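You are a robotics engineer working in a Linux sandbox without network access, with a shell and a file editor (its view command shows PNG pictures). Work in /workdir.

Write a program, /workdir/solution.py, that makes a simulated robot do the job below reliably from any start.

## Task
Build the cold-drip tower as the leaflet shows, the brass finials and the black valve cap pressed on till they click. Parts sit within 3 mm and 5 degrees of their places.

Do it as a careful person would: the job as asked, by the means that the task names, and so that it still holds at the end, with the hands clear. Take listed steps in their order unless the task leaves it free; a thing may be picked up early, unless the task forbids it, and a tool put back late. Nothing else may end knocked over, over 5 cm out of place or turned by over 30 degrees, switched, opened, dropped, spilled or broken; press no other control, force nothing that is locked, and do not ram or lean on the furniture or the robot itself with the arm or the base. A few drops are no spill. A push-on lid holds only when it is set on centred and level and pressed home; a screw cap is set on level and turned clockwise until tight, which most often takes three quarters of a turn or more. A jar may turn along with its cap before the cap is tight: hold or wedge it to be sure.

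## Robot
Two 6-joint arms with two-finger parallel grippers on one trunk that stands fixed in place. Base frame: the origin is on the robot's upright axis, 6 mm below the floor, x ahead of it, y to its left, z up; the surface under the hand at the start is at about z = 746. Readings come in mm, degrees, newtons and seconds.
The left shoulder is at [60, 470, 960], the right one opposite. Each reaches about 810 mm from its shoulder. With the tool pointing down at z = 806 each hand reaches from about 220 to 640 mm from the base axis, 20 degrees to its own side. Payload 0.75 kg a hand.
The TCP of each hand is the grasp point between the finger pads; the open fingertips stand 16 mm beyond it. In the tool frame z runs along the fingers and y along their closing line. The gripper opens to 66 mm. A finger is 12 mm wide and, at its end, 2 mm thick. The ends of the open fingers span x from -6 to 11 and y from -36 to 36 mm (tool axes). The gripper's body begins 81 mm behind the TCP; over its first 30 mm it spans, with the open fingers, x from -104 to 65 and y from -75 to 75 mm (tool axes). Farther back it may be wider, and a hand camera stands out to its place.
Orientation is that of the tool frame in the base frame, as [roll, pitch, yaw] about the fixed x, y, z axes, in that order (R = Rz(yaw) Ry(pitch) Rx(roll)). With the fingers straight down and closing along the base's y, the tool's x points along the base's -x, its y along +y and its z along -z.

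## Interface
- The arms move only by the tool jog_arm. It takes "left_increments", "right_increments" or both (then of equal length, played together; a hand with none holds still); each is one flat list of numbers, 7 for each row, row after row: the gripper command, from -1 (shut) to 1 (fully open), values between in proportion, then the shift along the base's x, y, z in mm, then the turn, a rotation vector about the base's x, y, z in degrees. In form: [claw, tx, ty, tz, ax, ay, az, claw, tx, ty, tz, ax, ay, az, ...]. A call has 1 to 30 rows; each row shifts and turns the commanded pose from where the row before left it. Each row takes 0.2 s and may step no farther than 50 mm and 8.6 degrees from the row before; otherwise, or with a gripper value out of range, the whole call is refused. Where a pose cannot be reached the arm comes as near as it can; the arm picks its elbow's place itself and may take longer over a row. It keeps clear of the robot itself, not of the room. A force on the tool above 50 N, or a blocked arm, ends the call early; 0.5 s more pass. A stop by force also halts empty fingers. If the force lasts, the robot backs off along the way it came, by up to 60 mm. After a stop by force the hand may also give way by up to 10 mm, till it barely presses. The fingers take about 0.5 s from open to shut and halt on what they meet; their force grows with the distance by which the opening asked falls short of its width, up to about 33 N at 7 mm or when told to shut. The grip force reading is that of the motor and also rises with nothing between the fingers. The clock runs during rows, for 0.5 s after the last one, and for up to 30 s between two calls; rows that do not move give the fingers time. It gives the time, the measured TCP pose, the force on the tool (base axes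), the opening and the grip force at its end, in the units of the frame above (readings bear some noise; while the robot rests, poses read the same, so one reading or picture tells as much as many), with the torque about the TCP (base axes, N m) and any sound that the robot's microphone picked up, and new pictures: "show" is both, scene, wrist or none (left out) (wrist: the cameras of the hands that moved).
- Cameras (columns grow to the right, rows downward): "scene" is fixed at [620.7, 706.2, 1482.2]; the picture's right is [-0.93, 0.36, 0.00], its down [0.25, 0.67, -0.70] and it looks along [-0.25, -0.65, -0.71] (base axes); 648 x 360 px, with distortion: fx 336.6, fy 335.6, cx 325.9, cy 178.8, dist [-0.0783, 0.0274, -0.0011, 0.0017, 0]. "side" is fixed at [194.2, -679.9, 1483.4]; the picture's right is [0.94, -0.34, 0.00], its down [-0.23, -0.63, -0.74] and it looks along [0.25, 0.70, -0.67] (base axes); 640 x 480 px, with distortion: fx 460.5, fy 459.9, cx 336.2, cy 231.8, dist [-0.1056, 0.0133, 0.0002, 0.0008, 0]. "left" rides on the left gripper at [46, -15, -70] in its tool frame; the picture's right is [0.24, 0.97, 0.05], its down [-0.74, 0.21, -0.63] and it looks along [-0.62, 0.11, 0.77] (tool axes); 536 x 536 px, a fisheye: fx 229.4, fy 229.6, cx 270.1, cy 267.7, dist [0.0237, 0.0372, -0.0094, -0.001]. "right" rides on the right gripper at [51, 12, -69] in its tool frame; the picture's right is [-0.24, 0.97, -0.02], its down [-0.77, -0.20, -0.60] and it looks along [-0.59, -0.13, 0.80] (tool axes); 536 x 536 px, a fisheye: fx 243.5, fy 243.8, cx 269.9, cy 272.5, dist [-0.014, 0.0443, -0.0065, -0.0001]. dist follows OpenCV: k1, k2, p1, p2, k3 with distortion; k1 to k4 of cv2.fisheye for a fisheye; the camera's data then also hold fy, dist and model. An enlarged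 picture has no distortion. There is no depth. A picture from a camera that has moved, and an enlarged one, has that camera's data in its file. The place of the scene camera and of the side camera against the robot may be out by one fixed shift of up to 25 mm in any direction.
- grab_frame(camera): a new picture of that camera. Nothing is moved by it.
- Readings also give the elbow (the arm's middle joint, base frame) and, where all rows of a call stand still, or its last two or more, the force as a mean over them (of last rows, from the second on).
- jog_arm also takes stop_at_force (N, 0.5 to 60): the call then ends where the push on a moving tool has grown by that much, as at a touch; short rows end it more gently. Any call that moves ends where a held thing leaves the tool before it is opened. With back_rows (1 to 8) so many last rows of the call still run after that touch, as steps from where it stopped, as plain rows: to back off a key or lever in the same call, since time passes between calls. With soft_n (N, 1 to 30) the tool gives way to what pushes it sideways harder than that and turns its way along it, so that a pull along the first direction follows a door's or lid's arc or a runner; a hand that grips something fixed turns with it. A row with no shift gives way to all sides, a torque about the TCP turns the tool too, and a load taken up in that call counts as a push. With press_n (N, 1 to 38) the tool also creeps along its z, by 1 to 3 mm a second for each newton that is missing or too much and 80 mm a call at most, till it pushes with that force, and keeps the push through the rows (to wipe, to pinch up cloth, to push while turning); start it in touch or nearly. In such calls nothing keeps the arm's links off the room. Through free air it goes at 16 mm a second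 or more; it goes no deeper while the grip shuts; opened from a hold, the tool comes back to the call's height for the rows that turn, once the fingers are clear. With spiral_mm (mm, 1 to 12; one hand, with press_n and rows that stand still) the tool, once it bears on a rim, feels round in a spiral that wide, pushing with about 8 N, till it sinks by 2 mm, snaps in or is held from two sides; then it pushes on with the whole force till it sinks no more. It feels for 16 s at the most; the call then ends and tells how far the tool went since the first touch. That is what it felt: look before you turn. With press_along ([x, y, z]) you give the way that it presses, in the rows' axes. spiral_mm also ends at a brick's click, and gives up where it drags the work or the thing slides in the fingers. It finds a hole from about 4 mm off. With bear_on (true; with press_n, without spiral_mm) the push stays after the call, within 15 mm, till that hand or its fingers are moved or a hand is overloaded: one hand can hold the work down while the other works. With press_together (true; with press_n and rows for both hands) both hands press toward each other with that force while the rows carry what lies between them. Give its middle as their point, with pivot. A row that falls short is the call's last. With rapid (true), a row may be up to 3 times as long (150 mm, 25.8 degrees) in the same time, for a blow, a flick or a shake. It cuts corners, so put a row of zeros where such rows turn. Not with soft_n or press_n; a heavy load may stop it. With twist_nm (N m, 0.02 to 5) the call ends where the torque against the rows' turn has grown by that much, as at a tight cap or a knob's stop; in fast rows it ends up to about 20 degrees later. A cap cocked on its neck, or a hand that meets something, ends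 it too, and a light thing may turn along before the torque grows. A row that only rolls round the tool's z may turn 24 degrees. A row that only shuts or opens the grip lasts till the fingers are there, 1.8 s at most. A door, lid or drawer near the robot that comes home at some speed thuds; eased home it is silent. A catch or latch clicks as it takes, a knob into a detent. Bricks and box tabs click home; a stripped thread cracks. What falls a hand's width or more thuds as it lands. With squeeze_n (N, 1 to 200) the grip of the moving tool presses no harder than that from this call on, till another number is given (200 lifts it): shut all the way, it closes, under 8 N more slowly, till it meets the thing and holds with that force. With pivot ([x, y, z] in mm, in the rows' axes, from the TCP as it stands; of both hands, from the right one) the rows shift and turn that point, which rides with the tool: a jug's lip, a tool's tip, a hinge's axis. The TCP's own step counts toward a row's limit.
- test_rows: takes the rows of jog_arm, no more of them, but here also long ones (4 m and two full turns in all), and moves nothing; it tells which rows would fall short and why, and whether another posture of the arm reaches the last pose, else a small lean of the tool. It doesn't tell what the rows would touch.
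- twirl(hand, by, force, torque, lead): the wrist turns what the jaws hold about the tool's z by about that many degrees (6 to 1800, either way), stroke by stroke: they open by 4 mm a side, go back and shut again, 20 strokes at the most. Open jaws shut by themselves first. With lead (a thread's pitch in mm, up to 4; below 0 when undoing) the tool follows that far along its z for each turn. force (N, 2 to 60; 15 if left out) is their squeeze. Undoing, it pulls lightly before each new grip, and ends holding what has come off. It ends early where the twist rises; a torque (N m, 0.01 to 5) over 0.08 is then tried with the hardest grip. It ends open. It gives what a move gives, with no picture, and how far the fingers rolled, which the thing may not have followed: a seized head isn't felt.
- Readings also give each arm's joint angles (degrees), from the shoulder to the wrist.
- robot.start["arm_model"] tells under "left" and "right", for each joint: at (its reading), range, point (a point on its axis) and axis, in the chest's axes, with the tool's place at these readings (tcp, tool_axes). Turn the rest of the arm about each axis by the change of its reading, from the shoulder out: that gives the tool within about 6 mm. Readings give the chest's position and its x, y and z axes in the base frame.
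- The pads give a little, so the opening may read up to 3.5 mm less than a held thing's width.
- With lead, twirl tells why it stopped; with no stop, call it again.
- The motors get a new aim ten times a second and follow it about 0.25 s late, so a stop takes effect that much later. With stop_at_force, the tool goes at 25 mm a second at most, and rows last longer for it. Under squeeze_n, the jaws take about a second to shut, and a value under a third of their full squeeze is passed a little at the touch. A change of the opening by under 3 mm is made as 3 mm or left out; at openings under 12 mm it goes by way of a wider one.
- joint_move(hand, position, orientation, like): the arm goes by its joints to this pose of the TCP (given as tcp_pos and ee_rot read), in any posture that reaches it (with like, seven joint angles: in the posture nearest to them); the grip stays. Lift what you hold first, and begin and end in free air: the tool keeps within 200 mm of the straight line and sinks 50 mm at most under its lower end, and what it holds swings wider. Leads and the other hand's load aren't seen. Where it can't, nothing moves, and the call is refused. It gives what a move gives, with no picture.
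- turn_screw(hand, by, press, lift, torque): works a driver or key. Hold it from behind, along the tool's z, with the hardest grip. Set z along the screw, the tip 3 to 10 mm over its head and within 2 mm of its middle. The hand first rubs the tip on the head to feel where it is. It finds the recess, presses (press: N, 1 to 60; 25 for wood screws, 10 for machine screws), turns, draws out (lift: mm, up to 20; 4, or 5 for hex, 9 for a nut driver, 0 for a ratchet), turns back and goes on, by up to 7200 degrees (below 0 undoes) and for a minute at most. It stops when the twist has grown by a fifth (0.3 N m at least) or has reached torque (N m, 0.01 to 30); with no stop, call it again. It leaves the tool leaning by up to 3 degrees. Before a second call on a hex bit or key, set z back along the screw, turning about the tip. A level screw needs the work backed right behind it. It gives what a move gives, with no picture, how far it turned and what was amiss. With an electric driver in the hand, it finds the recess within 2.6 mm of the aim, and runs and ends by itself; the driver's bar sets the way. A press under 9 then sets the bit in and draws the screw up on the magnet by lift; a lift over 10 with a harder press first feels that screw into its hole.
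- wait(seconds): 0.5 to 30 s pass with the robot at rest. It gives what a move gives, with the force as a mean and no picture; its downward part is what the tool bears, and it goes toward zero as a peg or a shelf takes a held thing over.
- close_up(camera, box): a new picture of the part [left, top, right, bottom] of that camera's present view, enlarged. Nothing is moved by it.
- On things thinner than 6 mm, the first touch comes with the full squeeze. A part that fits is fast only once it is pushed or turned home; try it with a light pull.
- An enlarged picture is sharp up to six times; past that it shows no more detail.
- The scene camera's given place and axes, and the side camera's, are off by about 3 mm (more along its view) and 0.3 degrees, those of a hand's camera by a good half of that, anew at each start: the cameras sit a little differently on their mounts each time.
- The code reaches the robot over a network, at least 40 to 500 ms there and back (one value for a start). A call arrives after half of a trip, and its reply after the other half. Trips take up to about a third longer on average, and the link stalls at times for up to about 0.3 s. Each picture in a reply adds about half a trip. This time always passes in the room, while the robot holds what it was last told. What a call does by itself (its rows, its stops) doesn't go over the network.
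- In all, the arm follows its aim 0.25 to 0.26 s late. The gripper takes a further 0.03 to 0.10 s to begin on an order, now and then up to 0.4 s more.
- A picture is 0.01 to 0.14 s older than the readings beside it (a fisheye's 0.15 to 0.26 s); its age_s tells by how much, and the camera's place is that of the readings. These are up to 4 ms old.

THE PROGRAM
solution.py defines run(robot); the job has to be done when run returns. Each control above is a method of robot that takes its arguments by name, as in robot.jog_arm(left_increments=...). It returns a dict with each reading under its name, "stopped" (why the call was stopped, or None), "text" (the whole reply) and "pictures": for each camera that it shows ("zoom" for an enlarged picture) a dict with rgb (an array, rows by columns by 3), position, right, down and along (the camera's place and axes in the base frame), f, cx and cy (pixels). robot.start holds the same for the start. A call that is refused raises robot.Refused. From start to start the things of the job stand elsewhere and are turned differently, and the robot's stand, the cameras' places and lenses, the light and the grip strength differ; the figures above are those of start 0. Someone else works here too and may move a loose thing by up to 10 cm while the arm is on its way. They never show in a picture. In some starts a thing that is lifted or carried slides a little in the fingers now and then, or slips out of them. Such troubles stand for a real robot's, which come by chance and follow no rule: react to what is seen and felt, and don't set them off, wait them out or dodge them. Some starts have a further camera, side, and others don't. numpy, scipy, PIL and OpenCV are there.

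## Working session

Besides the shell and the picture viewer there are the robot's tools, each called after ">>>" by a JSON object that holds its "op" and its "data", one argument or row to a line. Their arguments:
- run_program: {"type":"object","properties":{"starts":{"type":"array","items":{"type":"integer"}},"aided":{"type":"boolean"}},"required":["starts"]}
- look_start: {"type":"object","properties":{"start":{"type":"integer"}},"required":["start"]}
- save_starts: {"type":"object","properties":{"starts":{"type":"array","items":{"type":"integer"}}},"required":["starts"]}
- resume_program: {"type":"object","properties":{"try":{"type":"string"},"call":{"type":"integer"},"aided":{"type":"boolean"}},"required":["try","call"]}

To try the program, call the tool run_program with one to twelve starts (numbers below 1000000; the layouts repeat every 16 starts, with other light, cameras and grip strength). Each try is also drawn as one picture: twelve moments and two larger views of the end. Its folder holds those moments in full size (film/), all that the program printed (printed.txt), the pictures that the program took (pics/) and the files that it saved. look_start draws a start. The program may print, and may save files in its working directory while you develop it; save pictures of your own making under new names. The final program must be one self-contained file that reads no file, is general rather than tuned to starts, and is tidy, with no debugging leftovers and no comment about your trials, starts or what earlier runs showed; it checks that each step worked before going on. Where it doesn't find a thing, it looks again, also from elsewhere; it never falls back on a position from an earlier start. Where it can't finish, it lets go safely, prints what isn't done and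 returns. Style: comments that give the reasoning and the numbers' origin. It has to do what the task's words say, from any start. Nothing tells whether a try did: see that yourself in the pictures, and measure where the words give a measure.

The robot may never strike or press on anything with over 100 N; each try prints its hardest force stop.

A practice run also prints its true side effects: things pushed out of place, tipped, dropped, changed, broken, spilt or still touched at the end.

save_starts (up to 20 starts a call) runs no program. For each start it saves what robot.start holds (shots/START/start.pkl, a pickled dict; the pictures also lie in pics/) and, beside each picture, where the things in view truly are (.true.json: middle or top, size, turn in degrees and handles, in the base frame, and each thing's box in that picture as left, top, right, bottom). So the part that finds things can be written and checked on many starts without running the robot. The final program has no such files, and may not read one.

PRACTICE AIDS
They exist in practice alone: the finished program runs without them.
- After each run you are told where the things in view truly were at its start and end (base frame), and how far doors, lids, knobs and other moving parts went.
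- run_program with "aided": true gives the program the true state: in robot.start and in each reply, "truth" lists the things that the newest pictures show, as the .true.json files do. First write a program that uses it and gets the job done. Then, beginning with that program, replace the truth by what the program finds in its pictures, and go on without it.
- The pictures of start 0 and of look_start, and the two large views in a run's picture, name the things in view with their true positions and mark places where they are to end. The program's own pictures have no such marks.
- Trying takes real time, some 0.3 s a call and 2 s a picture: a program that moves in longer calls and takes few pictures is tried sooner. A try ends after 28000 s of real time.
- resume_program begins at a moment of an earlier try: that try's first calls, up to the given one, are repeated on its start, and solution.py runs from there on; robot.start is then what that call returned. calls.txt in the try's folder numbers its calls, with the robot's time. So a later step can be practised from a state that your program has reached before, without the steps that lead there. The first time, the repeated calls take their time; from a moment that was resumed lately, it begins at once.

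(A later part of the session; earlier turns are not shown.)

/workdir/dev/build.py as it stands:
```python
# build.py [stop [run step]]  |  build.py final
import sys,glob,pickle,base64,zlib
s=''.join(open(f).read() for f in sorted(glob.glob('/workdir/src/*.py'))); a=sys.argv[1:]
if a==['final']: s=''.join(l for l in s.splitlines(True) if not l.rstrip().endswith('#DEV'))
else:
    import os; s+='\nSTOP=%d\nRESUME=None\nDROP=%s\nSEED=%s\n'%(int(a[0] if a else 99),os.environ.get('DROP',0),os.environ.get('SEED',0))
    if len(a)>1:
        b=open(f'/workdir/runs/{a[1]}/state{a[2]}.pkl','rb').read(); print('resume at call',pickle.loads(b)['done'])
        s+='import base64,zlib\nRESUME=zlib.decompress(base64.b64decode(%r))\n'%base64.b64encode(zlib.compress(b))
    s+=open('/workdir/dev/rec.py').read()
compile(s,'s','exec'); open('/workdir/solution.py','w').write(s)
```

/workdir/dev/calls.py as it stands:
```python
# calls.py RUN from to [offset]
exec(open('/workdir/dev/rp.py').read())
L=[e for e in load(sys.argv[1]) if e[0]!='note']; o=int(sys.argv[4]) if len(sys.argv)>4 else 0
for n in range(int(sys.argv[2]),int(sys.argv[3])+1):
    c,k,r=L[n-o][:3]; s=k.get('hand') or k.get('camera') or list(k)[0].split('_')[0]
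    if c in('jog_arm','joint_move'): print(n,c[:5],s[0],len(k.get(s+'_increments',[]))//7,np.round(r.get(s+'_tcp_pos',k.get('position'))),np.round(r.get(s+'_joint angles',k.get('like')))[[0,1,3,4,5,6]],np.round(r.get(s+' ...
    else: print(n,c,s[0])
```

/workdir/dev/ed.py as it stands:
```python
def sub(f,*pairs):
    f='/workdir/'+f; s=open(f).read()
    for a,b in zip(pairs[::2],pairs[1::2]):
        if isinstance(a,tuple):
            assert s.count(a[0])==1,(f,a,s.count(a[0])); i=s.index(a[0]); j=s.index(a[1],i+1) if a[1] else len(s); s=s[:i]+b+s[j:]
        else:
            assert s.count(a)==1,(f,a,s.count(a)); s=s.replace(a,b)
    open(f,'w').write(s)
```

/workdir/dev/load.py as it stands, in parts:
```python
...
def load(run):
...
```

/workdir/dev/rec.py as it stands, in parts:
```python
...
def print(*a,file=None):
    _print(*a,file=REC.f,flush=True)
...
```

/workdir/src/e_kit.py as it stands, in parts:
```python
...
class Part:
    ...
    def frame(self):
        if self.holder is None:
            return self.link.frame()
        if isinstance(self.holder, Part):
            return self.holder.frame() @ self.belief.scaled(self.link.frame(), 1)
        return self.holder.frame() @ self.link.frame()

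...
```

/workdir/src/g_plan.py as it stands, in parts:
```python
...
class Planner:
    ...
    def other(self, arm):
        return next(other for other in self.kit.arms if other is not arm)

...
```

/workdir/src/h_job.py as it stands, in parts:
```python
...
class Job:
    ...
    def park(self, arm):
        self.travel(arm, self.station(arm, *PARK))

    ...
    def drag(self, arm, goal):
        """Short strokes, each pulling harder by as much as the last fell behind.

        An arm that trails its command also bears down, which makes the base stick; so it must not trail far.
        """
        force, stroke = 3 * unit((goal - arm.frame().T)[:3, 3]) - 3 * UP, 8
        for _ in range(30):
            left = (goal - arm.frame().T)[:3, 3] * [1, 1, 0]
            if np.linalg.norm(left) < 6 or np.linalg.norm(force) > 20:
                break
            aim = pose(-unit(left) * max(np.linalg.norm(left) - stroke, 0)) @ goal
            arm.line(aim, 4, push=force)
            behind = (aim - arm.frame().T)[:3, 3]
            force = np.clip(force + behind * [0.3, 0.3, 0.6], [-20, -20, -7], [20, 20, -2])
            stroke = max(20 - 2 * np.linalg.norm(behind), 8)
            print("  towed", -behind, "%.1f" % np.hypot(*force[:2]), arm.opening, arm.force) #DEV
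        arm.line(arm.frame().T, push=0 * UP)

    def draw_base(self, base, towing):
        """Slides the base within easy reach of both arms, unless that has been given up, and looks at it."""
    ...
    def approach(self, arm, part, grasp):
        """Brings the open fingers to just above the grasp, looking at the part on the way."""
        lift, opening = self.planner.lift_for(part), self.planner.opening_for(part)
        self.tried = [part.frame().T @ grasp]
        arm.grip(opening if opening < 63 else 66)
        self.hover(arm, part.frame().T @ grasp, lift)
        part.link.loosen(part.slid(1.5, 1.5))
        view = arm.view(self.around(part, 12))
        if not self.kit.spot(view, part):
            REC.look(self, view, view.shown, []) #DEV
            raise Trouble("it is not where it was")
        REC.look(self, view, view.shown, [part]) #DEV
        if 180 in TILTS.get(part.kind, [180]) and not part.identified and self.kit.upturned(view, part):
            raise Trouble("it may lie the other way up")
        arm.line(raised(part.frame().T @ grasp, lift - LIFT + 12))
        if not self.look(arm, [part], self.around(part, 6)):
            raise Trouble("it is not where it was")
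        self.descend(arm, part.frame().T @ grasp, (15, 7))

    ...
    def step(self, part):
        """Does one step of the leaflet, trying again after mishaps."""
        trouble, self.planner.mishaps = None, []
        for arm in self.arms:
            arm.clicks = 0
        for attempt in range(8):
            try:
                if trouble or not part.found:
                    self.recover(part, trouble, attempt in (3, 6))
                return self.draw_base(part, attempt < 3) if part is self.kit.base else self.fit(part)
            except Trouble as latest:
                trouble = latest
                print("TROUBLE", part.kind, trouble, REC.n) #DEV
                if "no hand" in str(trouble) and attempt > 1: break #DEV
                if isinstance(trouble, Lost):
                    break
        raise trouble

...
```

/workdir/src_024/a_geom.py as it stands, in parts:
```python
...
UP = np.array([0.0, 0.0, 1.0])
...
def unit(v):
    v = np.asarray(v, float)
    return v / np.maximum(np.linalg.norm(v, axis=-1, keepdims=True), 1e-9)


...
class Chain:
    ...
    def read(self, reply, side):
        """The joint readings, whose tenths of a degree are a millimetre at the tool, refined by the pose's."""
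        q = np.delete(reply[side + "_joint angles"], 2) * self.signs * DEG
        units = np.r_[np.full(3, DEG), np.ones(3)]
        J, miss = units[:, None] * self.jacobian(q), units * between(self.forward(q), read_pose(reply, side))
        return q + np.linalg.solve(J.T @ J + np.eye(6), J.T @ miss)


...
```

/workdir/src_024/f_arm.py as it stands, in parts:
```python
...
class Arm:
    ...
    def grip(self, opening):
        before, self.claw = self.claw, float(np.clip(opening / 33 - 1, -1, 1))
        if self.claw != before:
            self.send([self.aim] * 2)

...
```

>>> {"op": "run_program", "data": {
  "starts": [36,37,38,39,41,43,44,46],
  "aided": true
}}

```text
start 36: the program ran to its end; ended at 262 s after 133 calls; force stops 0; side effects: none; picture: runs/025_start36/film.png
truly, at the start (base frame, mm): drip tower base middle [591.0, -47.0, 755.0], turned -106.0 degrees; dark post middle [681.0, 353.0, 817.0], turned 53.0 degrees; pale post middle [600.0, 359.0, 819.0], turned -22.0 degrees; dark post middle [678.0, 296.0, 817.0], turned -66.0 degrees; pale post middle [592.0, 310.0, 819.0], turned -46.0 degrees; dark post middle [675.0, 239.0, 817.0], turned 58.0 degrees; pale post middle [606.0, 255.0, 819.0], turned 66.0 degrees; tower shelf middle [457.0, 292.0, 776.0], turned -154.0 degrees; tower shelf middle [399.0, -352.0, 776.0], turned 22.0 degrees; drip carafe middle [589.0, -204.0, 799.0], turned 143.0 degrees; grounds cylinder middle [469.0, -210.0, 795.0], turned 94.0 degrees; drip sieve middle [671.0, 132.0, 788.0], turned -81.0 degrees; shower dish middle [373.0, -173.0, 768.0], turned -165.0 degrees; water tank middle [591.0, -313.0, 803.0], turned 45.0 degrees; valve stem middle [600.0, 197.0, 805.0],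 turned -133.0 degrees; tank lid middle [598.0, -413.0, 767.0], turned 115.0 degrees
truly, at the end (base frame, mm): drip tower base middle [455.0, -16.0, 755.0], turned -105.0 degrees; dark post middle [681.0, 353.0, 817.0], turned 53.0 degrees; pale post middle [600.0, 359.0, 819.0], turned -22.0 degrees; dark post middle [678.0, 296.0, 817.0], turned -66.0 degrees; pale post middle [592.0, 310.0, 819.0], turned -46.0 degrees; dark post middle [675.0, 239.0, 817.0], turned 58.0 degrees; pale post middle [606.0, 255.0, 819.0], turned 66.0 degrees; tower shelf middle [457.0, 292.0, 776.0], turned -154.0 degrees; tower shelf middle [399.0, -352.0, 776.0], turned 22.0 degrees; drip carafe middle [589.0, -204.0, 799.0], turned 143.0 degrees; grounds cylinder middle [469.0, -210.0, 795.0], turned 94.0 degrees; drip sieve middle [671.0, 132.0, 788.0], turned -81.0 degrees; shower dish middle [373.0, -173.0, 768.0], turned -165.0 degrees; water tank middle [591.0, -313.0, 803.0], turned 45.0 degrees; valve stem middle [600.0, 197.0, 805.0], turned -133.0 degrees; tank lid middle [598.0, -413.0, 767.0], turned 115.0 degrees
n16 tank lid 431.9/-296.7 ater tank 337.8/-214.7
step 1 real 495

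start 37: the program ran to its end; ended at 169 s after 64 calls; force stops 0; side effects: none; picture: runs/025_start37/film.png
truly, at the start (base frame, mm): drip tower base middle [467.0, -9.0, 762.0], turned -71.0 degrees; dark post middle [533.0, 367.0, 823.0], turned -117.0 degrees; pale post middle [467.0, 338.0, 825.0], turned -44.0 degrees; dark post middle [544.0, 313.0, 823.0], turned 16.0 degrees; pale post middle [477.0, 286.0, 825.0], turned -99.0 degrees; dark post middle [556.0, 258.0, 823.0], turned 9.0 degrees; pale post middle [479.0, 250.0, 825.0], turned 142.0 degrees; tower shelf middle [378.0, 278.0, 781.0], turned -166.0 degrees; tower shelf middle [383.0, -340.0, 783.0], turned -90.0 degrees; drip carafe middle [564.0, -179.0, 805.0], turned -131.0 degrees; grounds cylinder middle [469.0, -183.0, 801.0], turned -97.0 degrees; drip sieve middle [566.0, 167.0, 795.0], turned 16.0 degrees; shower dish middle [358.0, -165.0, 775.0], turned 127.0 degrees; water tank middle [535.0, -293.0, 809.0], turned -7.0 degrees; valve stem middle [496.0, 199.0, 812.0], turned -156.0 degrees; tank lid middle [553.0, -499.0, 758.0], turned -51.0 degrees
truly, at the end (base frame, mm): drip tower base middle [417.0, -10.0, 762.0], turned -72.0 degrees; dark post middle [533.0, 367.0, 823.0], turned -117.0 degrees; pale post middle [467.0, 338.0, 825.0], turned -44.0 degrees; dark post middle [544.0, 313.0, 823.0], turned 16.0 degrees; pale post middle [477.0, 286.0, 825.0], turned -99.0 degrees; dark post middle [556.0, 258.0, 823.0], turned 9.0 degrees; pale post middle [479.0, 250.0, 825.0], turned 142.0 degrees; tower shelf middle [378.0, 278.0, 781.0], turned -166.0 degrees; tower shelf middle [383.0, -340.0, 783.0], turned -90.0 degrees; drip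 carafe middle [564.0, -179.0, 805.0], turned -131.0 degrees; grounds cylinder middle [469.0, -183.0, 801.0], turned -97.0 degrees; drip sieve middle [566.0, 167.0, 795.0], turned 16.0 degrees; shower dish middle [358.0, -165.0, 775.0], turned 127.0 degrees; water tank middle [535.0, -293.0, 809.0], turned -7.0 degrees; valve stem middle [496.0, 199.0, 812.0], turned -156.0 degrees; tank lid middle [553.0, -499.0, 758.0], turned -51.0 degrees
n16 tank lid 507.1/-307.0 ater tank 308.4/-210.8
step 1 real 315

start 38: the program ran to its end; ended at 343 s after 141 calls; force stops 0; side effects: none; picture: runs/025_start38/film.png
truly, at the start (base frame, mm): drip tower base middle [494.0, -70.0, 751.0], turned -116.0 degrees; dark post middle [701.0, 340.0, 814.0], turned 19.0 degrees; pale post middle [618.0, 354.0, 816.0], turned -115.0 degrees; dark post middle [687.0, 284.0, 814.0], turned -89.0 degrees; pale post middle [616.0, 286.0, 816.0], turned -175.0 degrees; dark post middle [674.0, 228.0, 814.0], turned -118.0 degrees; pale post middle [597.0, 258.0, 816.0], turned 36.0 degrees; tower shelf middle [486.0, 312.0, 773.0], turned -98.0 degrees; tower shelf middle [326.0, -379.0, 773.0], turned 138.0 degrees; drip carafe middle [522.0, -272.0, 796.0], turned 46.0 degrees; grounds cylinder middle [432.0, -246.0, 792.0], turned -170.0 degrees; drip sieve middle [619.0, 134.0, 785.0], turned -116.0 degrees; shower dish middle [356.0, -162.0, 764.0], turned 118.0 degrees; water tank middle [517.0, -376.0, 799.0], turned -6.0 degrees; valve stem middle [591.0, 199.0, 802.0], turned 160.0 degrees; tank lid middle [432.0, -489.0, 764.0], turned 14.0 degrees
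truly, at the end (base frame, mm): drip tower base middle [489.0, -62.0, 751.0], turned -118.0 degrees; dark post middle [701.0, 340.0, 814.0], turned 19.0 degrees; pale post middle [618.0, 354.0, 816.0], turned -115.0 degrees; dark post middle [687.0, 284.0, 814.0], turned -89.0 degrees; pale post middle [616.0, 286.0, 816.0], turned -175.0 degrees; dark post middle [674.0, 228.0, 814.0], turned -118.0 degrees; pale post middle [597.0, 258.0, 816.0], turned 36.0 degrees; tower shelf middle [486.0, 312.0, 773.0], turned -98.0 degrees; tower shelf middle [326.0, -379.0, 773.0], turned 138.0 degrees; drip carafe middle [522.0, -272.0, 796.0], turned 46.0 degrees; grounds cylinder middle [432.0, -246.0, 792.0], turned -170.0 degrees; drip sieve middle [619.0, 134.0, 785.0], turned -116.0 degrees; shower dish middle [356.0, -162.0, 764.0], turned 118.0 degrees; water tank middle [517.0, -376.0, 799.0], turned -6.0 degrees; valve stem middle [591.0, 199.0, 802.0], turned 160.0 degrees; tank lid middle [432.0, -489.0, 764.0], turned 14.0 degrees
n16 tank lid 437.1/-299.8 dark post 397.9/-2.9
step 1 real 580

start 39: the program ran to its end; ended at 149 s after 69 calls; force stops 0; side effects: none; picture: runs/025_start39/film.png
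truly, at the start (base frame, mm): drip tower base middle [436.0, -61.0, 742.0], turned -86.0 degrees; dark post middle [510.0, 386.0, 800.0], turned 5.0 degrees; pale post middle [435.0, 355.0, 802.0], turned -116.0 degrees; dark post middle [518.0, 333.0, 800.0], turned -70.0 degrees; pale post middle [480.0, 323.0, 802.0], turned -37.0 degrees; dark post middle [525.0, 281.0, 800.0], turned 69.0 degrees; pale post middle [469.0, 287.0, 802.0], turned 21.0 degrees; tower shelf middle [340.0, 275.0, 762.0], turned -158.0 degrees; tower shelf middle [448.0, -372.0, 761.0], turned -172.0 degrees; drip carafe middle [562.0, -202.0, 783.0], turned 150.0 degrees; grounds cylinder middle [479.0, -257.0, 779.0], turned 94.0 degrees; drip sieve middle [507.0, 179.0, 773.0], turned 107.0 degrees; shower dish middle [376.0, -233.0, 754.0], turned -15.0 degrees; water tank middle [607.0, -306.0, 787.0], turned -175.0 degrees; valve stem middle [465.0, 228.0, 789.0], turned 165.0 degrees; tank lid middle [559.0, -499.0, 738.0], turned 73.0 degrees
truly, at the end (base frame, mm): drip tower base middle [388.0, 4.0, 742.0], turned -87.0 degrees; dark post middle [510.0, 386.0, 800.0], turned 5.0 degrees; pale post middle [435.0, 355.0, 802.0], turned -116.0 degrees; dark post middle [518.0, 333.0, 800.0], turned -70.0 degrees; pale post middle [480.0, 323.0, 802.0], turned -37.0 degrees; dark post middle [525.0, 281.0, 800.0], turned 69.0 degrees; pale post middle [469.0, 287.0, 802.0], turned 21.0 degrees; tower shelf middle [340.0, 275.0, 762.0], turned -158.0 degrees; tower shelf middle [448.0, -372.0, 761.0], turned -172.0 degrees; drip carafe middle [562.0, -202.0, 783.0], turned 150.0 degrees; grounds cylinder middle [479.0, -257.0, 779.0], turned 94.0 degrees; drip sieve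 middle [507.0, 179.0, 773.0], turned 107.0 degrees; shower dish middle [376.0, -233.0, 754.0], turned -15.0 degrees; water tank middle [607.0, -306.0, 787.0], turned -175.0 degrees; valve stem middle [465.0, 228.0, 789.0], turned 165.0 degrees; tank lid middle [559.0, -499.0, 738.0], turned 73.0 degrees
n16 tank lid 535.8/-292.1 ater tank 388.3/-200.2
step 1 real 340

start 41: the program ran to its end; ended at 143 s after 70 calls; force stops 0; side effects: none; picture: runs/025_start41/film.png
truly, at the start (base frame, mm): drip tower base middle [563.0, 156.0, 749.0], turned -59.0 degrees; dark post middle [587.0, 539.0, 807.0], turned -23.0 degrees; pale post middle [525.0, 545.0, 810.0], turned 112.0 degrees; dark post middle [594.0, 486.0, 807.0], turned -49.0 degrees; pale post middle [557.0, 472.0, 810.0], turned -175.0 degrees; dark post middle [602.0, 432.0, 807.0], turned 93.0 degrees; pale post middle [563.0, 406.0, 810.0], turned 55.0 degrees; tower shelf middle [414.0, 434.0, 769.0], turned -168.0 degrees; tower shelf middle [506.0, -209.0, 769.0], turned -65.0 degrees; drip carafe middle [684.0, -168.0, 791.0], turned 106.0 degrees; grounds cylinder middle [557.0, -80.0, 787.0], turned 55.0 degrees; drip sieve middle [606.0, 355.0, 781.0], turned -82.0 degrees; shower dish middle [658.0, -289.0, 761.0], turned -105.0 degrees; water tank middle [640.0, -71.0, 794.0], turned -20.0 degrees; valve stem middle [540.0, 379.0, 797.0], turned 145.0 degrees; tank lid middle [469.0, -96.0, 761.0], turned 84.0 degrees
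truly, at the end (base frame, mm): drip tower base middle [477.0, 70.0, 749.0], turned -60.0 degrees; dark post middle [587.0, 539.0, 807.0], turned -23.0 degrees; pale post middle [525.0, 545.0, 810.0], turned 112.0 degrees; dark post middle [594.0, 486.0, 807.0], turned -49.0 degrees; pale post middle [557.0, 472.0, 810.0], turned -175.0 degrees; dark post middle [602.0, 432.0, 807.0], turned 93.0 degrees; pale post middle [563.0, 406.0, 810.0], turned 55.0 degrees; tower shelf middle [414.0, 434.0, 769.0], turned -168.0 degrees; tower shelf middle [506.0, -209.0, 769.0], turned -65.0 degrees; drip carafe middle [684.0, -168.0, 791.0], turned 106.0 degrees; grounds cylinder middle [557.0, -80.0, 787.0], turned 55.0 degrees; drip sieve middle [606.0, 355.0, 781.0], turned -82.0 degrees; shower dish middle [658.0, -289.0, 761.0], turned -105.0 degrees; water tank middle [640.0, -71.0, 794.0], turned -20.0 degrees; valve stem middle [540.0, 379.0, 797.0], turned 145.0 degrees; tank lid middle [469.0, -96.0, 761.0], turned 84.0 degrees
n16 pale post 450.8/-111.0 dark post 450.0/-3.6
step 1 real 333

start 43: the program ran to its end; ended at 163 s after 69 calls; force stops 0; side effects: none; picture: runs/025_start43/film.png
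truly, at the start (base frame, mm): drip tower base middle [593.0, 38.0, 751.0], turned -119.0 degrees; dark post middle [635.0, 429.0, 812.0], turned 61.0 degrees; pale post middle [579.0, 412.0, 815.0], turned -81.0 degrees; dark post middle [636.0, 374.0, 812.0], turned 113.0 degrees; pale post middle [579.0, 351.0, 815.0], turned -77.0 degrees; dark post middle [637.0, 318.0, 812.0], turned 84.0 degrees; pale post middle [581.0, 294.0, 815.0], turned -35.0 degrees; tower shelf middle [451.0, 380.0, 773.0], turned -10.0 degrees; tower shelf middle [413.0, -264.0, 773.0], turned -55.0 degrees; drip carafe middle [603.0, -156.0, 795.0], turned -153.0 degrees; grounds cylinder middle [490.0, -138.0, 791.0], turned -92.0 degrees; drip sieve middle [618.0, 238.0, 784.0], turned -31.0 degrees; shower dish middle [583.0, -360.0, 764.0], turned 14.0 degrees; water tank middle [575.0, -240.0, 798.0], turned -118.0 degrees; valve stem middle [567.0, 271.0, 801.0], turned 169.0 degrees; tank lid middle [399.0, -135.0, 764.0], turned 169.0 degrees
truly, at the end (base frame, mm): drip tower base middle [462.0, 15.0, 751.0], turned -116.0 degrees; dark post middle [635.0, 429.0, 812.0], turned 61.0 degrees; pale post middle [579.0, 412.0, 815.0], turned -81.0 degrees; dark post middle [636.0, 374.0, 812.0], turned 113.0 degrees; pale post middle [579.0, 351.0, 815.0], turned -77.0 degrees; dark post middle [637.0, 318.0, 812.0], turned 84.0 degrees; pale post middle [581.0, 294.0, 815.0], turned -35.0 degrees; tower shelf middle [451.0, 380.0, 773.0], turned -10.0 degrees; tower shelf middle [413.0, -264.0, 773.0], turned -55.0 degrees; drip carafe middle [603.0, -156.0, 795.0], turned -153.0 degrees; grounds cylinder middle [490.0, -138.0, 791.0], turned -92.0 degrees; drip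 sieve middle [618.0, 238.0, 784.0], turned -31.0 degrees; shower dish middle [583.0, -360.0, 764.0], turned 14.0 degrees; water tank middle [575.0, -240.0, 798.0], turned -118.0 degrees; valve stem middle [567.0, 271.0, 801.0], turned 169.0 degrees; tank lid middle [399.0, -135.0, 764.0], turned 169.0 degrees
n16 ower dish 405.8/-163.7 dark post 391.0/-2.6
step 1 real 382

start 44: the program ran to its end; ended at 267 s after 105 calls; force stops 0; side effects: none; picture: runs/025_start44/film.png
truly, at the start (base frame, mm): drip tower base middle [522.0, -82.0, 752.0], turned -8.0 degrees; dark post middle [611.0, 282.0, 812.0], turned 110.0 degrees; pale post middle [566.0, 285.0, 814.0], turned 111.0 degrees; dark post middle [611.0, 227.0, 812.0], turned -89.0 degrees; pale post middle [532.0, 236.0, 814.0], turned 22.0 degrees; dark post middle [611.0, 172.0, 812.0], turned 46.0 degrees; pale post middle [565.0, 152.0, 814.0], turned 84.0 degrees; tower shelf middle [436.0, 234.0, 773.0], turned -88.0 degrees; tower shelf middle [361.0, -442.0, 773.0], turned -132.0 degrees; drip carafe middle [572.0, -270.0, 795.0], turned -107.0 degrees; grounds cylinder middle [440.0, -280.0, 791.0], turned -33.0 degrees; drip sieve middle [595.0, 97.0, 784.0], turned 37.0 degrees; shower dish middle [310.0, -246.0, 765.0], turned -26.0 degrees; water tank middle [532.0, -406.0, 798.0], turned 61.0 degrees; valve stem middle [541.0, 127.0, 801.0], turned -114.0 degrees; tank lid middle [549.0, -487.0, 764.0], turned -165.0 degrees
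truly, at the end (base frame, mm): drip tower base middle [414.0, -62.0, 752.0], turned -4.0 degrees; dark post middle [611.0, 282.0, 812.0], turned 110.0 degrees; pale post middle [566.0, 285.0, 814.0], turned 111.0 degrees; dark post middle [611.0, 227.0, 812.0], turned -89.0 degrees; pale post middle [532.0, 236.0, 814.0], turned 22.0 degrees; dark post middle [611.0, 172.0, 812.0], turned 46.0 degrees; pale post middle [565.0, 152.0, 814.0], turned 84.0 degrees; tower shelf middle [436.0, 234.0, 773.0], turned -88.0 degrees; tower shelf middle [361.0, -442.0, 773.0], turned -132.0 degrees; drip carafe middle [572.0, -270.0, 795.0], turned -107.0 degrees; grounds cylinder middle [440.0, -280.0, 791.0], turned -33.0 degrees; drip sieve middle [595.0, 97.0, 784.0], turned 37.0 degrees; shower dish middle [310.0, -246.0, 765.0], turned -26.0 degrees; water tank middle [532.0, -406.0, 798.0], turned 61.0 degrees; valve stem middle [541.0, 127.0, 801.0], turned -114.0 degrees; tank lid middle [549.0, -487.0, 764.0], turned -165.0 degrees
n16 tank lid 430.7/-286.6 ater tank 348.6/-208.1
step 1 real 465

start 46: the program ran to its end; ended at 170 s after 70 calls; force stops 0; side effects: none; picture: runs/025_start46/film.png
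truly, at the start (base frame, mm): drip tower base middle [515.0, -5.0, 750.0], turned -122.0 degrees; dark post middle [612.0, 381.0, 811.0], turned 91.0 degrees; pale post middle [566.0, 392.0, 814.0], turned -158.0 degrees; dark post middle [602.0, 326.0, 811.0], turned -121.0 degrees; pale post middle [548.0, 355.0, 814.0], turned -113.0 degrees; dark post middle [592.0, 270.0, 811.0], turned 54.0 degrees; pale post middle [544.0, 260.0, 814.0], turned 32.0 degrees; tower shelf middle [413.0, 350.0, 771.0], turned -101.0 degrees; tower shelf middle [339.0, -312.0, 771.0], turned -95.0 degrees; drip carafe middle [543.0, -197.0, 794.0], turned 3.0 degrees; grounds cylinder middle [427.0, -182.0, 790.0], turned 127.0 degrees; drip sieve middle [576.0, 165.0, 783.0], turned 159.0 degrees; shower dish middle [333.0, -150.0, 763.0], turned -138.0 degrees; water tank middle [531.0, -286.0, 797.0], turned 117.0 degrees; valve stem middle [513.0, 238.0, 800.0], turned 175.0 degrees; tank lid middle [456.0, -465.0, 746.0], turned -115.0 degrees
truly, at the end (base frame, mm): drip tower base middle [414.0, 5.0, 750.0], turned -123.0 degrees; dark post middle [612.0, 381.0, 811.0], turned 91.0 degrees; pale post middle [566.0, 392.0, 814.0], turned -158.0 degrees; dark post middle [602.0, 326.0, 811.0], turned -121.0 degrees; pale post middle [548.0, 355.0, 814.0], turned -113.0 degrees; dark post middle [592.0, 270.0, 811.0], turned 54.0 degrees; pale post middle [544.0, 260.0, 814.0], turned 32.0 degrees; tower shelf middle [413.0, 350.0, 771.0], turned -101.0 degrees; tower shelf middle [339.0, -312.0, 771.0], turned -95.0 degrees; drip carafe middle [543.0, -197.0, 794.0], turned 3.0 degrees; grounds cylinder middle [427.0, -182.0, 790.0], turned 127.0 degrees; drip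 sieve middle [576.0, 165.0, 783.0], turned 159.0 degrees; shower dish middle [333.0, -150.0, 763.0], turned -138.0 degrees; water tank middle [531.0, -286.0, 797.0], turned 117.0 degrees; valve stem middle [513.0, 238.0, 800.0], turned 175.0 degrees; tank lid middle [456.0, -465.0, 746.0], turned -115.0 degrees
n16 tank lid 482.4/-307.8 ater tank 327.5/-211.6
step 1 real 363
```

```bash
cd /workdir; for s in 36 38 44; do echo == $s; grep -E "shift|towed|TROUBLE|opening|barred|missing" runs/025_start$s/trace.txt | cut -c1-110 | head -60; done; for s in 37 39 41 43 46; do echo == $s; grep -cE "towed" runs/025_start$s/trace.txt;  grep -E "shift|TROUBLE" runs/025_start$s/trace.txt; done
```

```text
== 36
missing [] scale 1.030
shift [-140.   30.    0.]
  opening 22.4 of 22.4
  towed [ 6.4 -2.5  0.3] 5.1 22.4 [10.4  4.1 -1. ]
  towed [ 4.3 -3.3  0.8] 6.6 22.4 [12.4  5.8 -2.3]
  towed [ 5.5 -2.6  0.7] 8.4 22.4 [12.2  2.5 -2.2]
  towed [ 4.5 -2.3  0.8] 9.9 22.3 [15.6  3.7  0.2]
  towed [ 3.4 -2.5  1. ] 11.2 22.3 [14.3  2.2  1.1]
  towed [ 2.7 -2.6  1.4] 12.2 22.2 [15.5 -0.1  2.4]
  towed [ 4.7 -2.4  1.8] 13.8 22.2 [13.5 -0.7  1.9]
  towed [ 3.6 -1.7  2.1] 15.0 22.2 [14.6 -3.8  4.6]
  towed [ 1.7 -1.7  2. ] 15.7 22.1 [16.7  0.3  3.4]
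  towed [ 1.1 -1.5  2.4] 16.2 22.0 [16.5 -0.8  2.9]
  towed [ 1.1 -0.9  2.8] 16.6 22.0 [15.3 -2.5  4.5]
  towed [ 2.1 -1.9  3.1] 17.5 21.9 [16.  -3.9  5.2]
  towed [ 2.5 -1.4  3.1] 18.3 21.9 [16.3 -3.9  4.9]
  towed [-0.2  0.4  3. ] 18.2 21.9 [16.5 -7.2  5.5]
TROUBLE base stopped in row 3 (right hand): the arm was blocked; the commanded pose is now the measured one 62
shift [-40.   0.   0.]
  opening 22.4 of 22.4
  towed [4.6 2.9 0.6] 4.5 22.2 [11.3 -8.2 -2.1]
  towed [5.3 3.4 0.6] 6.3 22.3 [11.8 -6.5 -0.2]
  towed [4.5 3.4 0.8] 7.9 22.3 [11.4 -3.4 -2.4]
TROUBLE base the arm fell short 83
shift [-30.  10.   0.]
  barred
  opening 22.6 of 22.4
  towed [ 5.7 -3.5  0.2] 5.0 22.6 [11.1  5.6 -1.8]
  towed [ 5.1 -3.8  0.2] 6.8 22.6 [10.9  4.9 -2.4]
  towed [ 5.8 -3.8  0.3] 8.9 22.6 [12.9  3.  -2.2]
  towed [ 3.6 -4.2  0.3] 10.5 22.6 [10.4 -0.6 -0.3]
  towed [ 6.4 -4.8  0.3] 12.9 22.6 [13.5 -0.2 -0.6]
  towed [-5.2  2.6  0.6] 11.1 22.7 [ 8.1 -3.3 -0.3]
  towed [ 3.8 -3.2  0.4] 12.6 22.6 [ 7.4 -5.8 11.5]
  towed [ 4.8 -3.8  0.4] 14.5 22.6 [  3.9 -12.7   9.3]
  towed [ 4.3 -3.8  0.3] 16.2 22.6 [11.7 -7.4  2.5]
shift [-10.   0.   0.]
== 38
missing [] scale 1.044
shift [-60.  70.   0.]
  opening 23.0 of 22.7
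  towed [ 5.3 -5.8 -0. ] 5.3 23.0 [ -6.5 -14.3   9.7]
  towed [ 5.3 -6.1 -0. ] 7.8 23.0 [ -1.  -11.9  14.2]
  towed [ 6.3 -3.6  1.1] 9.8 23.0 [ 1.9 -8.2  9.2]
  towed [ 6.1 -4.   2.5] 12.0 22.8 [  1.1 -12.9  10.5]
  towed [ 6.5 -4.2  2.5] 14.3 23.2 [  3.4 -13.2  12.5]
  towed [ 6.3 -4.5  2.2] 16.6 23.7 [  7.9 -12.6  11.4]
  towed [ 6.1 -5.7  0.7] 19.1 24.4 [ 11.1 -13.   12.3]
TROUBLE base stopped in row 4 (right hand): the held thing left the tool; the commanded pose is now the measur
shift [-60.  70.   0.]
  opening 23.0 of 22.7
  towed [ 5.1 -5.9  0.1] 5.3 23.0 [ -4.3 -11.6  10. ]
  towed [ 5.3 -6.   0.1] 7.7 23.0 [ -4.9 -16.8  12.2]
  towed [ 5.2 -6.1  0.1] 10.1 23.0 [ -1.1 -15.6  12.2]
  towed [ 5.1 -5.9  0.1] 12.5 23.0 [ -1.9 -16.1  10.3]
  towed [ 5.2 -6.   0.2] 14.9 23.0 [  0.8 -18.   11.7]
TROUBLE base stopped in row 5 (right hand): the held thing left the tool; the commanded pose is now the measur
shift [-60.  70.   0.]
  opening 23.0 of 22.7
  towed [ 5.2 -5.9  0.2] 5.4 23.0 [ -3.6 -10.8  10.3]
  towed [ 5.3 -6.   0.2] 7.8 23.0 [ -4.4 -16.4  11.9]
  towed [ 5.2 -5.9  0.1] 10.1 23.0 [ -1.1 -12.7   9.7]
  towed [ 5.1 -5.7 -0.1] 12.4 23.0 [  0.4 -17.3  10.3]
  towed [ 5.1 -5.7 -0. ] 14.7 23.0 [  2.8 -15.4   8.6]
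  towed [ 4.2 -2.8  0.7] 16.2 22.8 [  5.2 -13.5   6.7]
  towed [ 4.1 -1.9  2.7] 17.4 22.3 [  5.9 -13.8  10.4]
TROUBLE base stopped in row 6 (right hand): the arm was blocked; the commanded pose is now the measured one 11
  barred
== 44
missing [] scale 0.998
shift [-110.   20.    0.]
TROUBLE base it is not where it was 43
shift [-20.  60.   0.]
  opening 21.6 of 21.7
  towed [ 2.9 -6.7 -0. ] 5.2 21.6 [ -7.7 -13.4  11. ]
  towed [ 3.2 -3.6  0.1] 6.6 21.6 [ -4.1 -11.3  10.2]
  towed [ 3.5 -2.6 -0.1] 7.7 21.6 [ -0.8 -10.9   7. ]
  towed [ 3.3 -1.1  0.3] 8.5 21.9 [  0.8 -10.    6.5]
  towed [ 3.  -0.8  0.8] 9.3 21.9 [  0.7 -11.1   9.2]
  towed [ 3.  -1.   1.5] 10.1 21.9 [  2.  -11.1   9.3]
  towed [-1.1  1.4  0.2] 9.5 21.9 [ 2.3 -9.2  7.7]
  towed [ 0.8  0.1 -0.3] 9.7 21.9 [  1.5 -10.4   7.6]
shift [0. 0. 0.]
  barred
== 37
5
shift [-50.   0.   0.]
shift [0. 0. 0.]
== 39
10
shift [-50.  60.   0.]
shift [0. 0. 0.]
== 41
11
shift [-80. -80.   0.]
shift [0. 0. 0.]
== 43
10
shift [-130.  -20.    0.]
shift [0. 0. 0.]
== 46
9
shift [-100.   10.    0.]
shift [0. 0. 0.]
```

```bash
cd /workdir; sed -n 125,140p src/g_plan.py; python3 dev/calls.py 025_start38 40 70 | cut -c1-220
```

```text
            swivel = abs(q[3] - roll) / DEG if step else 0
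            # A straight elbow or wrist magnifies every small correction; a rolled forearm is hard to unwind.
            cost = max(cost, (max(45 - elbow, 0) / 15) ** 2 + (max(20 - wrist, 0) / 7) ** 2 + (swivel / 20) ** 2
                       + (q[3] / (75 * DEG)) ** 2 + (q[4] < 0))
            roll = q[3]
        return cost

    def opening_for(self, part):
        return min(GRIPS[part.kind][0] * self.belief.scale + (16 if part.frame().T[2, 2] > 0.8 else 10), 66)

    def lift_for(self, part):
        """How far the hand has to rise to be over the part, or to have it out of its rack."""
        level = abs(part.frame().T[2, 2]) < 0.8
        return LIFT + (part.shape.radius + 10 if level else max(part.shape.height - min(GRIPS[part.kind][1]), 15))

    def grasps(self, part, floor=1.8):
40 joint r 0 [432. -41. 825.] [ 47.  38.  83.  11.  36. -24.] [-3. -3.  1.] 39.1  
41 close_up r
42 jog_a r 6 [432. -41. 811.] [ 47.  39.  84.  12.  35. -25.] [0. 0. 2.] 39.1  
43 close_up r
44 jog_a r 9 [432. -40. 791.] [ 47.  42.  83.  13.  32. -26.] [-2. -3.  2.] 39.1  
45 jog_a r 6 [431. -40. 782.] [ 47.  42.  84.  14.  31. -26.] [0. 0. 2.] 39.1  
46 jog_a r 7 [432. -40. 776.] [ 47.  43.  84.  14.  31. -26.] [-6. -6.  8.] 38.6  
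47 jog_a r 4 [433. -40. 776.] [ 47.  43.  83.  14.  31. -26.] [-7. -7. 10.] 23.0  
48 jog_a r 6 [433. -40. 776.] [ 47.  43.  83.  12.  31. -24.] [ -6. -14.  10.] 23.0  
49 jog_a r 6 [433. -40. 776.] [ 47.  43.  83.  12.  31. -24.] [ -1. -12.  14.] 23.0  
50 jog_a r 6 [434. -38. 777.] [ 47.  43.  83.  13.  30. -24.] [ 2. -8.  9.] 23.0  
51 jog_a r 6 [434. -36. 779.] [ 47.  44.  82.  12.  32. -24.] [  1. -13.  10.] 22.8  
52 jog_a r 6 [436. -34. 779.] [ 47.  44.  82.  12.  31. -24.] [  3. -13.  12.] 23.2  
53 jog_a r 6 [436. -33. 778.] [ 47.  44.  81.  12.  32. -23.] [  8. -13.  11.] 23.7  
54 jog_a r 6 [437. -33. 777.] [ 47.  44.  81.  12.  32. -24.] [ 11. -13.  12.] 24.4  
55 jog_a r 14 [394.  -2. 778.] [ 52.  44.  81.  12.  32. -23.] [ 1.  2. -1.] 0.0 stopped in row 4 (right hand): the held thing left the tool; 
56 jog_a r 4 [394.  -2. 778.] [ 52.  44.  81.  12.  32. -23.] [ 0. -0. -1.] 9.9  
57 jog_a r 16 [398.   2. 850.] [ 52.  37.  79.  10.  40. -21.] [ 0. -0. -3.] 9.9  
58 jog_a r 4 [399.   3. 853.] [ 52.  37.  78.  10.  40. -20.] [-1. -0. -2.] 65.8  
59 joint r 0 [ 475. -108.  956.] [ 35.  37.  57.  18.  80. -70.] [ 0.  0. -2.] 65.8  
60 close_up r
61 joint r 0 [354. -31. 957.] [ 63.  31.  67. -20.  76.  74.] [ 2.  4. -0.] 65.8  
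62 close_up r
63 jog_a r 4 [354. -31. 958.] [ 63.  31.  67. -20.  76.  74.] [ 2.  5. -0.] 38.6  
64 joint r 0 [432. -41. 824.] [ 47.  38.  83.  11.  36. -24.] [ 0. -0.  2.] 38.6  
65 close_up r
66 jog_a r 6 [432. -41. 811.] [ 47.  39.  83.  12.  35. -24.] [1. 0. 1.] 38.6  
67 close_up r
68 jog_a r 9 [432. -41. 791.] [ 47.  42.  83.  12.  33. -25.] [0. 1. 2.] 38.6  
69 jog_a r 6 [432. -40. 783.] [ 47.  43.  83.  13.  32. -26.] [2. 1. 0.] 38.6  
70 jog_a r 7 [432. -41. 776.] [ 47.  43.  84.  14.  31. -26.] [-5. -5. 12.] 38.4  
```

View /workdir/runs/025_start38/film.png

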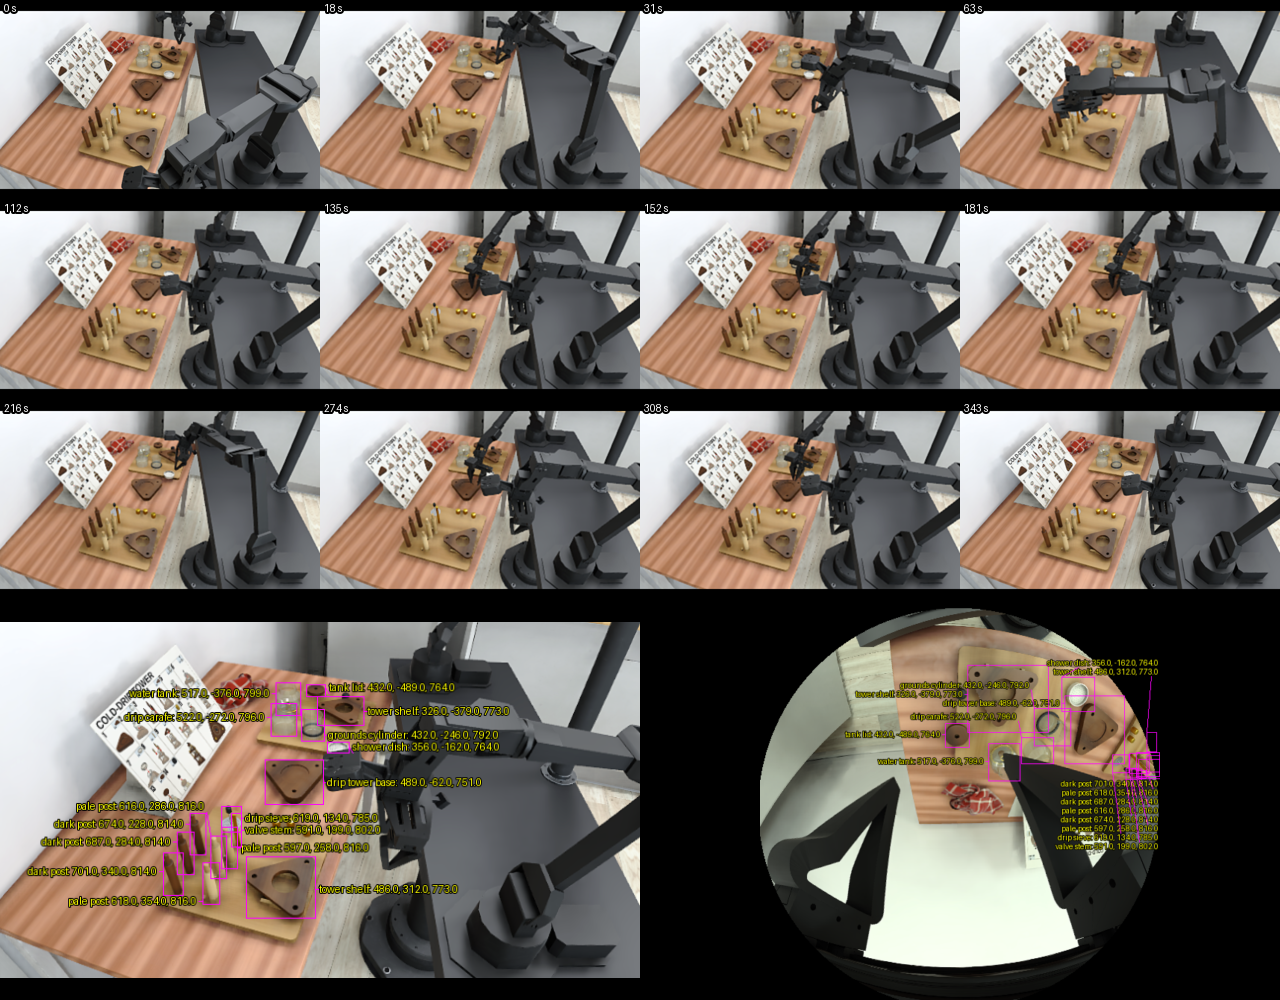

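```bash
cd /workdir && python3 dev/calls.py 025_start36 58 64 | cut -c1-200;  python3 dev/calls.py 025_start36 77 86 | cut -c1-260; cat dev/calls.py; grep -n "STEPS" -A22 src/e_kit.py | head -50
```

```text
58 jog_a r 7 [455. -23. 780.] [ 44.  48.  74.  26.  36. -50.] [15. -2.  4.] 22.0  
59 jog_a r 7 [444. -20. 780.] [ 45.  47.  77.  26.  35. -50.] [16. -4.  5.] 21.9  
60 jog_a r 7 [436. -18. 780.] [ 46.  46.  78.  26.  34. -50.] [16. -4.  5.] 21.9  
61 jog_a r 6 [425. -13. 780.] [ 47.  45.  79.  26.  33. -48.] [16. -7.  6.] 21.9  
62 jog_a r 7 [421. -10. 781.] [ 47.  45.  80.  26.  33. -49.] [-2.  0.  4.] 21.7 stopped in row 3 (right hand): the arm was blocked; the comm 
63 jog_a r 4 [422. -12. 781.] [ 47.  45.  80.  26.  33. -48.] [-2. -1.  0.] 30.7  
64 jog_a r 16 [427.  -9. 851.] [ 47.  38.  78.  21.  40. -43.] [ 0.  1. -2.] 30.7  
77 jog_a l 7 [503.   4. 783.] [46. 52. 66.  1. 31. -5.] [-9. 10. 10.] 38.1  
78 jog_a l 4 [503.   3. 783.] [46. 52. 66.  1. 30. -5.] [-7.  9. 12.] 22.4  
79 jog_a l 6 [499.   6. 784.] [47. 52. 67. -0. 30. -4.] [11. -8. -2.] 22.2  
80 jog_a l 6 [496.   9. 784.] [47. 50. 70. -0. 28. -2.] [12. -6. -0.] 22.3  
81 jog_a l 6 [492.  12. 784.] [47. 50. 71.  0. 27. -2.] [11. -3. -2.] 22.3  
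82 jog_a l 6 [490.  13. 784.] [47. 49. 72.  0. 27. -2.] [14. -5. -1.] 22.4  SHORT
83 joint l 0 [490.  13. 784.] [47. 49. 72.  0. 27. -1.] [ 0. -1. -6.] 22.4  
84 jog_a l 4 [490.  11. 787.] [47. 49. 72.  1. 27. -2.] [ 1. -1. -2.] 31.4  
85 jog_a l 15 [490.  11. 847.] [47. 43. 71.  1. 34. -2.] [ 1. -2. -2.] 31.4  
86 jog_a l 4 [491.  12. 847.] [47. 43. 71.  0. 34. -1.] [ 0. -1. -2.] 66.0  
# calls.py RUN from to [offset]
exec(open('/workdir/dev/rp.py').read())
L=[e for e in load(sys.argv[1]) if e[0]!='note']; o=int(sys.argv[4]) if len(sys.argv)>4 else 0
for n in range(int(sys.argv[2]),int(sys.argv[3])+1):
    c,k,r=L[n-o][:3]; s=k.get('hand') or k.get('camera') or list(k)[0].split('_')[0]
    if c in('jog_arm','joint_move'): print(n,c[:5],s[0],len(k.get(s+'_increments',[]))//7,np.round(r.get(s+'_tcp_pos',k.get('position'))),np.round(r.get(s+'_joint angles',k.get('like')))[[0,1,3,4,5,6]],np.round(r.get(s+'_ft_force',0)),r.get(s+'_grip_width'),(r.get('stopped') or ('' if 'time' in r else r['text']))[:60],'SHORT' if 'short' in r['text'] else '')
    else: print(n,c,s[0])
45:        self.parts = [Part(belief, *step) for step in STEPS]
46-        self.trays = [Part(belief, "tray") for _ in range(2)]
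47-        self.base = self.parts[0]
48-
49-    def of(self, kind):
50-        return [part for part in self.parts if part.kind == kind]
51-
52-    def known(self):
53-        return [part for part in self.parts + self.trays if part.found and (part.holder is not self.base or self.base.found)]
54-
55-    def guides(self, part):
56-        return [self.parts[index] for index in part.guides]
57-
58-    def target(self, part):
59-        """The part's pose in the tower, shifted as far as its guides stand off where it meets them."""
60-        mouth = part.place + UP * part.entry
61-        shifts = [apply(guide.link.T, mouth - guide.place) - mouth for guide in self.guides(part) if guide.holder]
62-        shift = np.mean(shifts, 0) * [1, 1, 0] if shifts else 0
63-        return self.base.frame().T @ pose((part.place + shift) * self.belief.scale)
64-
65-    def sits(self, part, proud):
66-        """Whether the part is at its place within the task's 3 mm and 5 degrees, but for standing so much proud."""
67-        T = inv(self.target(part)) @ part.frame().T
```

```bash
cd /workdir && cat > dev/t64.py <<'E'
exec(open('/workdir/dev/rp.py').read())
L=[e for e in load(sys.argv[1]) if e[0]!='note']
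for n in map(int,sys.argv[2:]):
    c,k,r=L[n][:3]
    print(n,c,{a:np.reshape(b,(-1,7)).tolist() if 'incr' in a else b for a,b in k.items()}); print(r['text'][:420])
E
python3 dev/t64.py 025_start36 82 62; grep -n "^STEPS" -A22 src/b_shapes.py | cut -c1-170
```

```text
82 jog_arm {'left_increments': [[-1.0, 0.6, 1.3, 0.4, -0.53, 0.18, 1.0], [-1.0, -3.7, -1.5, -0.6, 0.22, 0.01, -0.57], [-1.0, -3.7, -1.4, -0.7, 0.21, 0.0, -0.56], [-1.0, -3.7, -1.4, -0.6, 0.22, 0.01, -0.57], [-1.0, 0.0, 0.0, 0.0, 0.0, 0.0, 0.0], [-1.0, 0.0, 0.0, 0.0, 0.0, 0.0, 0.0]]}
time: 175.9
left_tcp_pos: [489.5, 12.6, 784.0]
left_ee_rot: [179.1, 31.8, 131.2]
left_ft_force: [14.0, -4.8, -0.9]
left_torque: [0.09, -0.09, 0.32]
left_grip_width: 22.4
left_finger_force: 24.9
left_joint angles: [46.7, 49.3, 0.0, 72.1, 0.4, 26.8, -2.1]
left_elbow: [243.1, 276.2, 1109.9]
left hand out of reach, approached as far as the arm can: row 4 (row 4: the arm would meet the other arm; short by 4.0 mm and 1.0 d
62 jog_arm {'right_increments': [[-1.0, -2.6, 0.5, 2.2, -0.11, -0.16, 0.73], [-1.0, -2.6, 0.7, -0.5, 0.05, 0.04, -0.22], [-1.0, -2.6, 0.7, -0.5, 0.04, 0.05, -0.24], [-1.0, -2.5, 0.5, -0.6, -0.01, -0.03, -0.16], [-1.0, -2.5, 0.7, -0.5, 0.02, 0.02, -0.2], [-1.0, 0.0, 0.0, 0.0, 0.0, 0.0, 0.0], [-1.0, 0.0, 0.0, 0.0, 0.0, 0.0, 0.0]]}
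time: 137.4
left_tcp_pos: [305.7, 480.0, 1100.7]
left_ee_rot: [178.2, 11.7, 177.9]
left_ft_force: [-0.6, -1.3, 0.4]
left_torque: [0.01, -0.05, 0.0]
left_grip_width: 66.0
left_finger_force: 0.1
left_joint angles: [-1.5, -28.6, 0.0, 110.1, -1.0, 86.7, -3.5]
left_elbow: [-31.0, 468.0, 1252.0]
right_tcp_pos: [420.8, -10.4, 781.2]
right_ee_rot: [179.6, 28.2, -103.4]
right_ft_force: [-1.9, 0.1, 3.8]
right_torque: [0.07, -0
261:STEPS = [
262-    ("base", UP * 0),
263-    ("carafe", UP * 20.5, ([0], 3.5)),
264-    *[("dark post", corner + UP * 6.6, ([0], 17)) for corner in CORNERS],
265-    ("shelf", UP * 119.4, ([2, 3, 4], 25.4)),
266-    ("cylinder", UP * 113.8, ([5], 16)),
267-    ("sieve", UP * 117.9, ([6], 66)),
268-    ("dish", UP * 178, ([6], 6)),
269-    *[("pale post", corner + UP * 129.3, ([2 + k], 15.3)) for k, corner in enumerate(CORNERS)],
270-    ("shelf", UP * 225.4, ([9, 10, 11], 22.4)),
271-    *[("finial", corner + UP * 235.4, ([9 + k], 12.4)) for k, corner in enumerate(CORNERS)],
272-    ("tank", UP * 224.1, ([12], 11.3)),
273-    ("stem", UP * 226.2, ([16], 26.4)),
274-    ("lid", UP * 303, ([17], 36.7), ([16], 6)),
275-    ("cap", UP * 328.5, ([17], 11.2)),
276-]
277-
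278-
```

```bash
cd /workdir && cat > /tmp/e1.py <<'E'
exec(open('/workdir/dev/ed.py').read())
sub('src/h_job.py',
'''        An arm that trails its command also bears down, which makes the base stick; so it must not trail far.
        """
        force, stroke = 3 * unit((goal - arm.frame().T)[:3, 3]) - 3 * UP, 8
''','''        A hand that bears down makes the base stick, so each stroke also takes back some of the push that is felt.
        """
        force, stroke = 3 * unit((goal - arm.frame().T)[:3, 3]), 8
''',
'''            force = np.clip(force + behind * [0.3, 0.3, 0.6], [-20, -20, -7], [20, 20, -2])
''','''            force = force + 0.3 * behind + 0.4 * UP * (arm.force[2] - 1)
            force[2] = np.clip(force[2], -3, 5)
''',
'''        self.tried = [part.frame().T @ grasp]
        arm.grip(opening''','''        self.tried, other = [part.frame().T @ grasp], self.planner.other(arm)
        if np.linalg.norm((other.frame().T - part.frame().T)[:2, 3]) < 280:
            with suppress(Barred):
                self.park(other)
        arm.grip(opening''',
'self.draw_base(part, attempt < 3)','self.draw_base(part, attempt < 6)',
'''print("  towed", -behind, "%.1f" % np.hypot(*force[:2]), arm.opening''','''print("  towed", -behind, "%.1f %.1f" % (np.hypot(*force[:2]), force[2]), arm.opening''')
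E
python3 /tmp/e1.py && python3 dev/build.py 1
```

```text
(no output)
```

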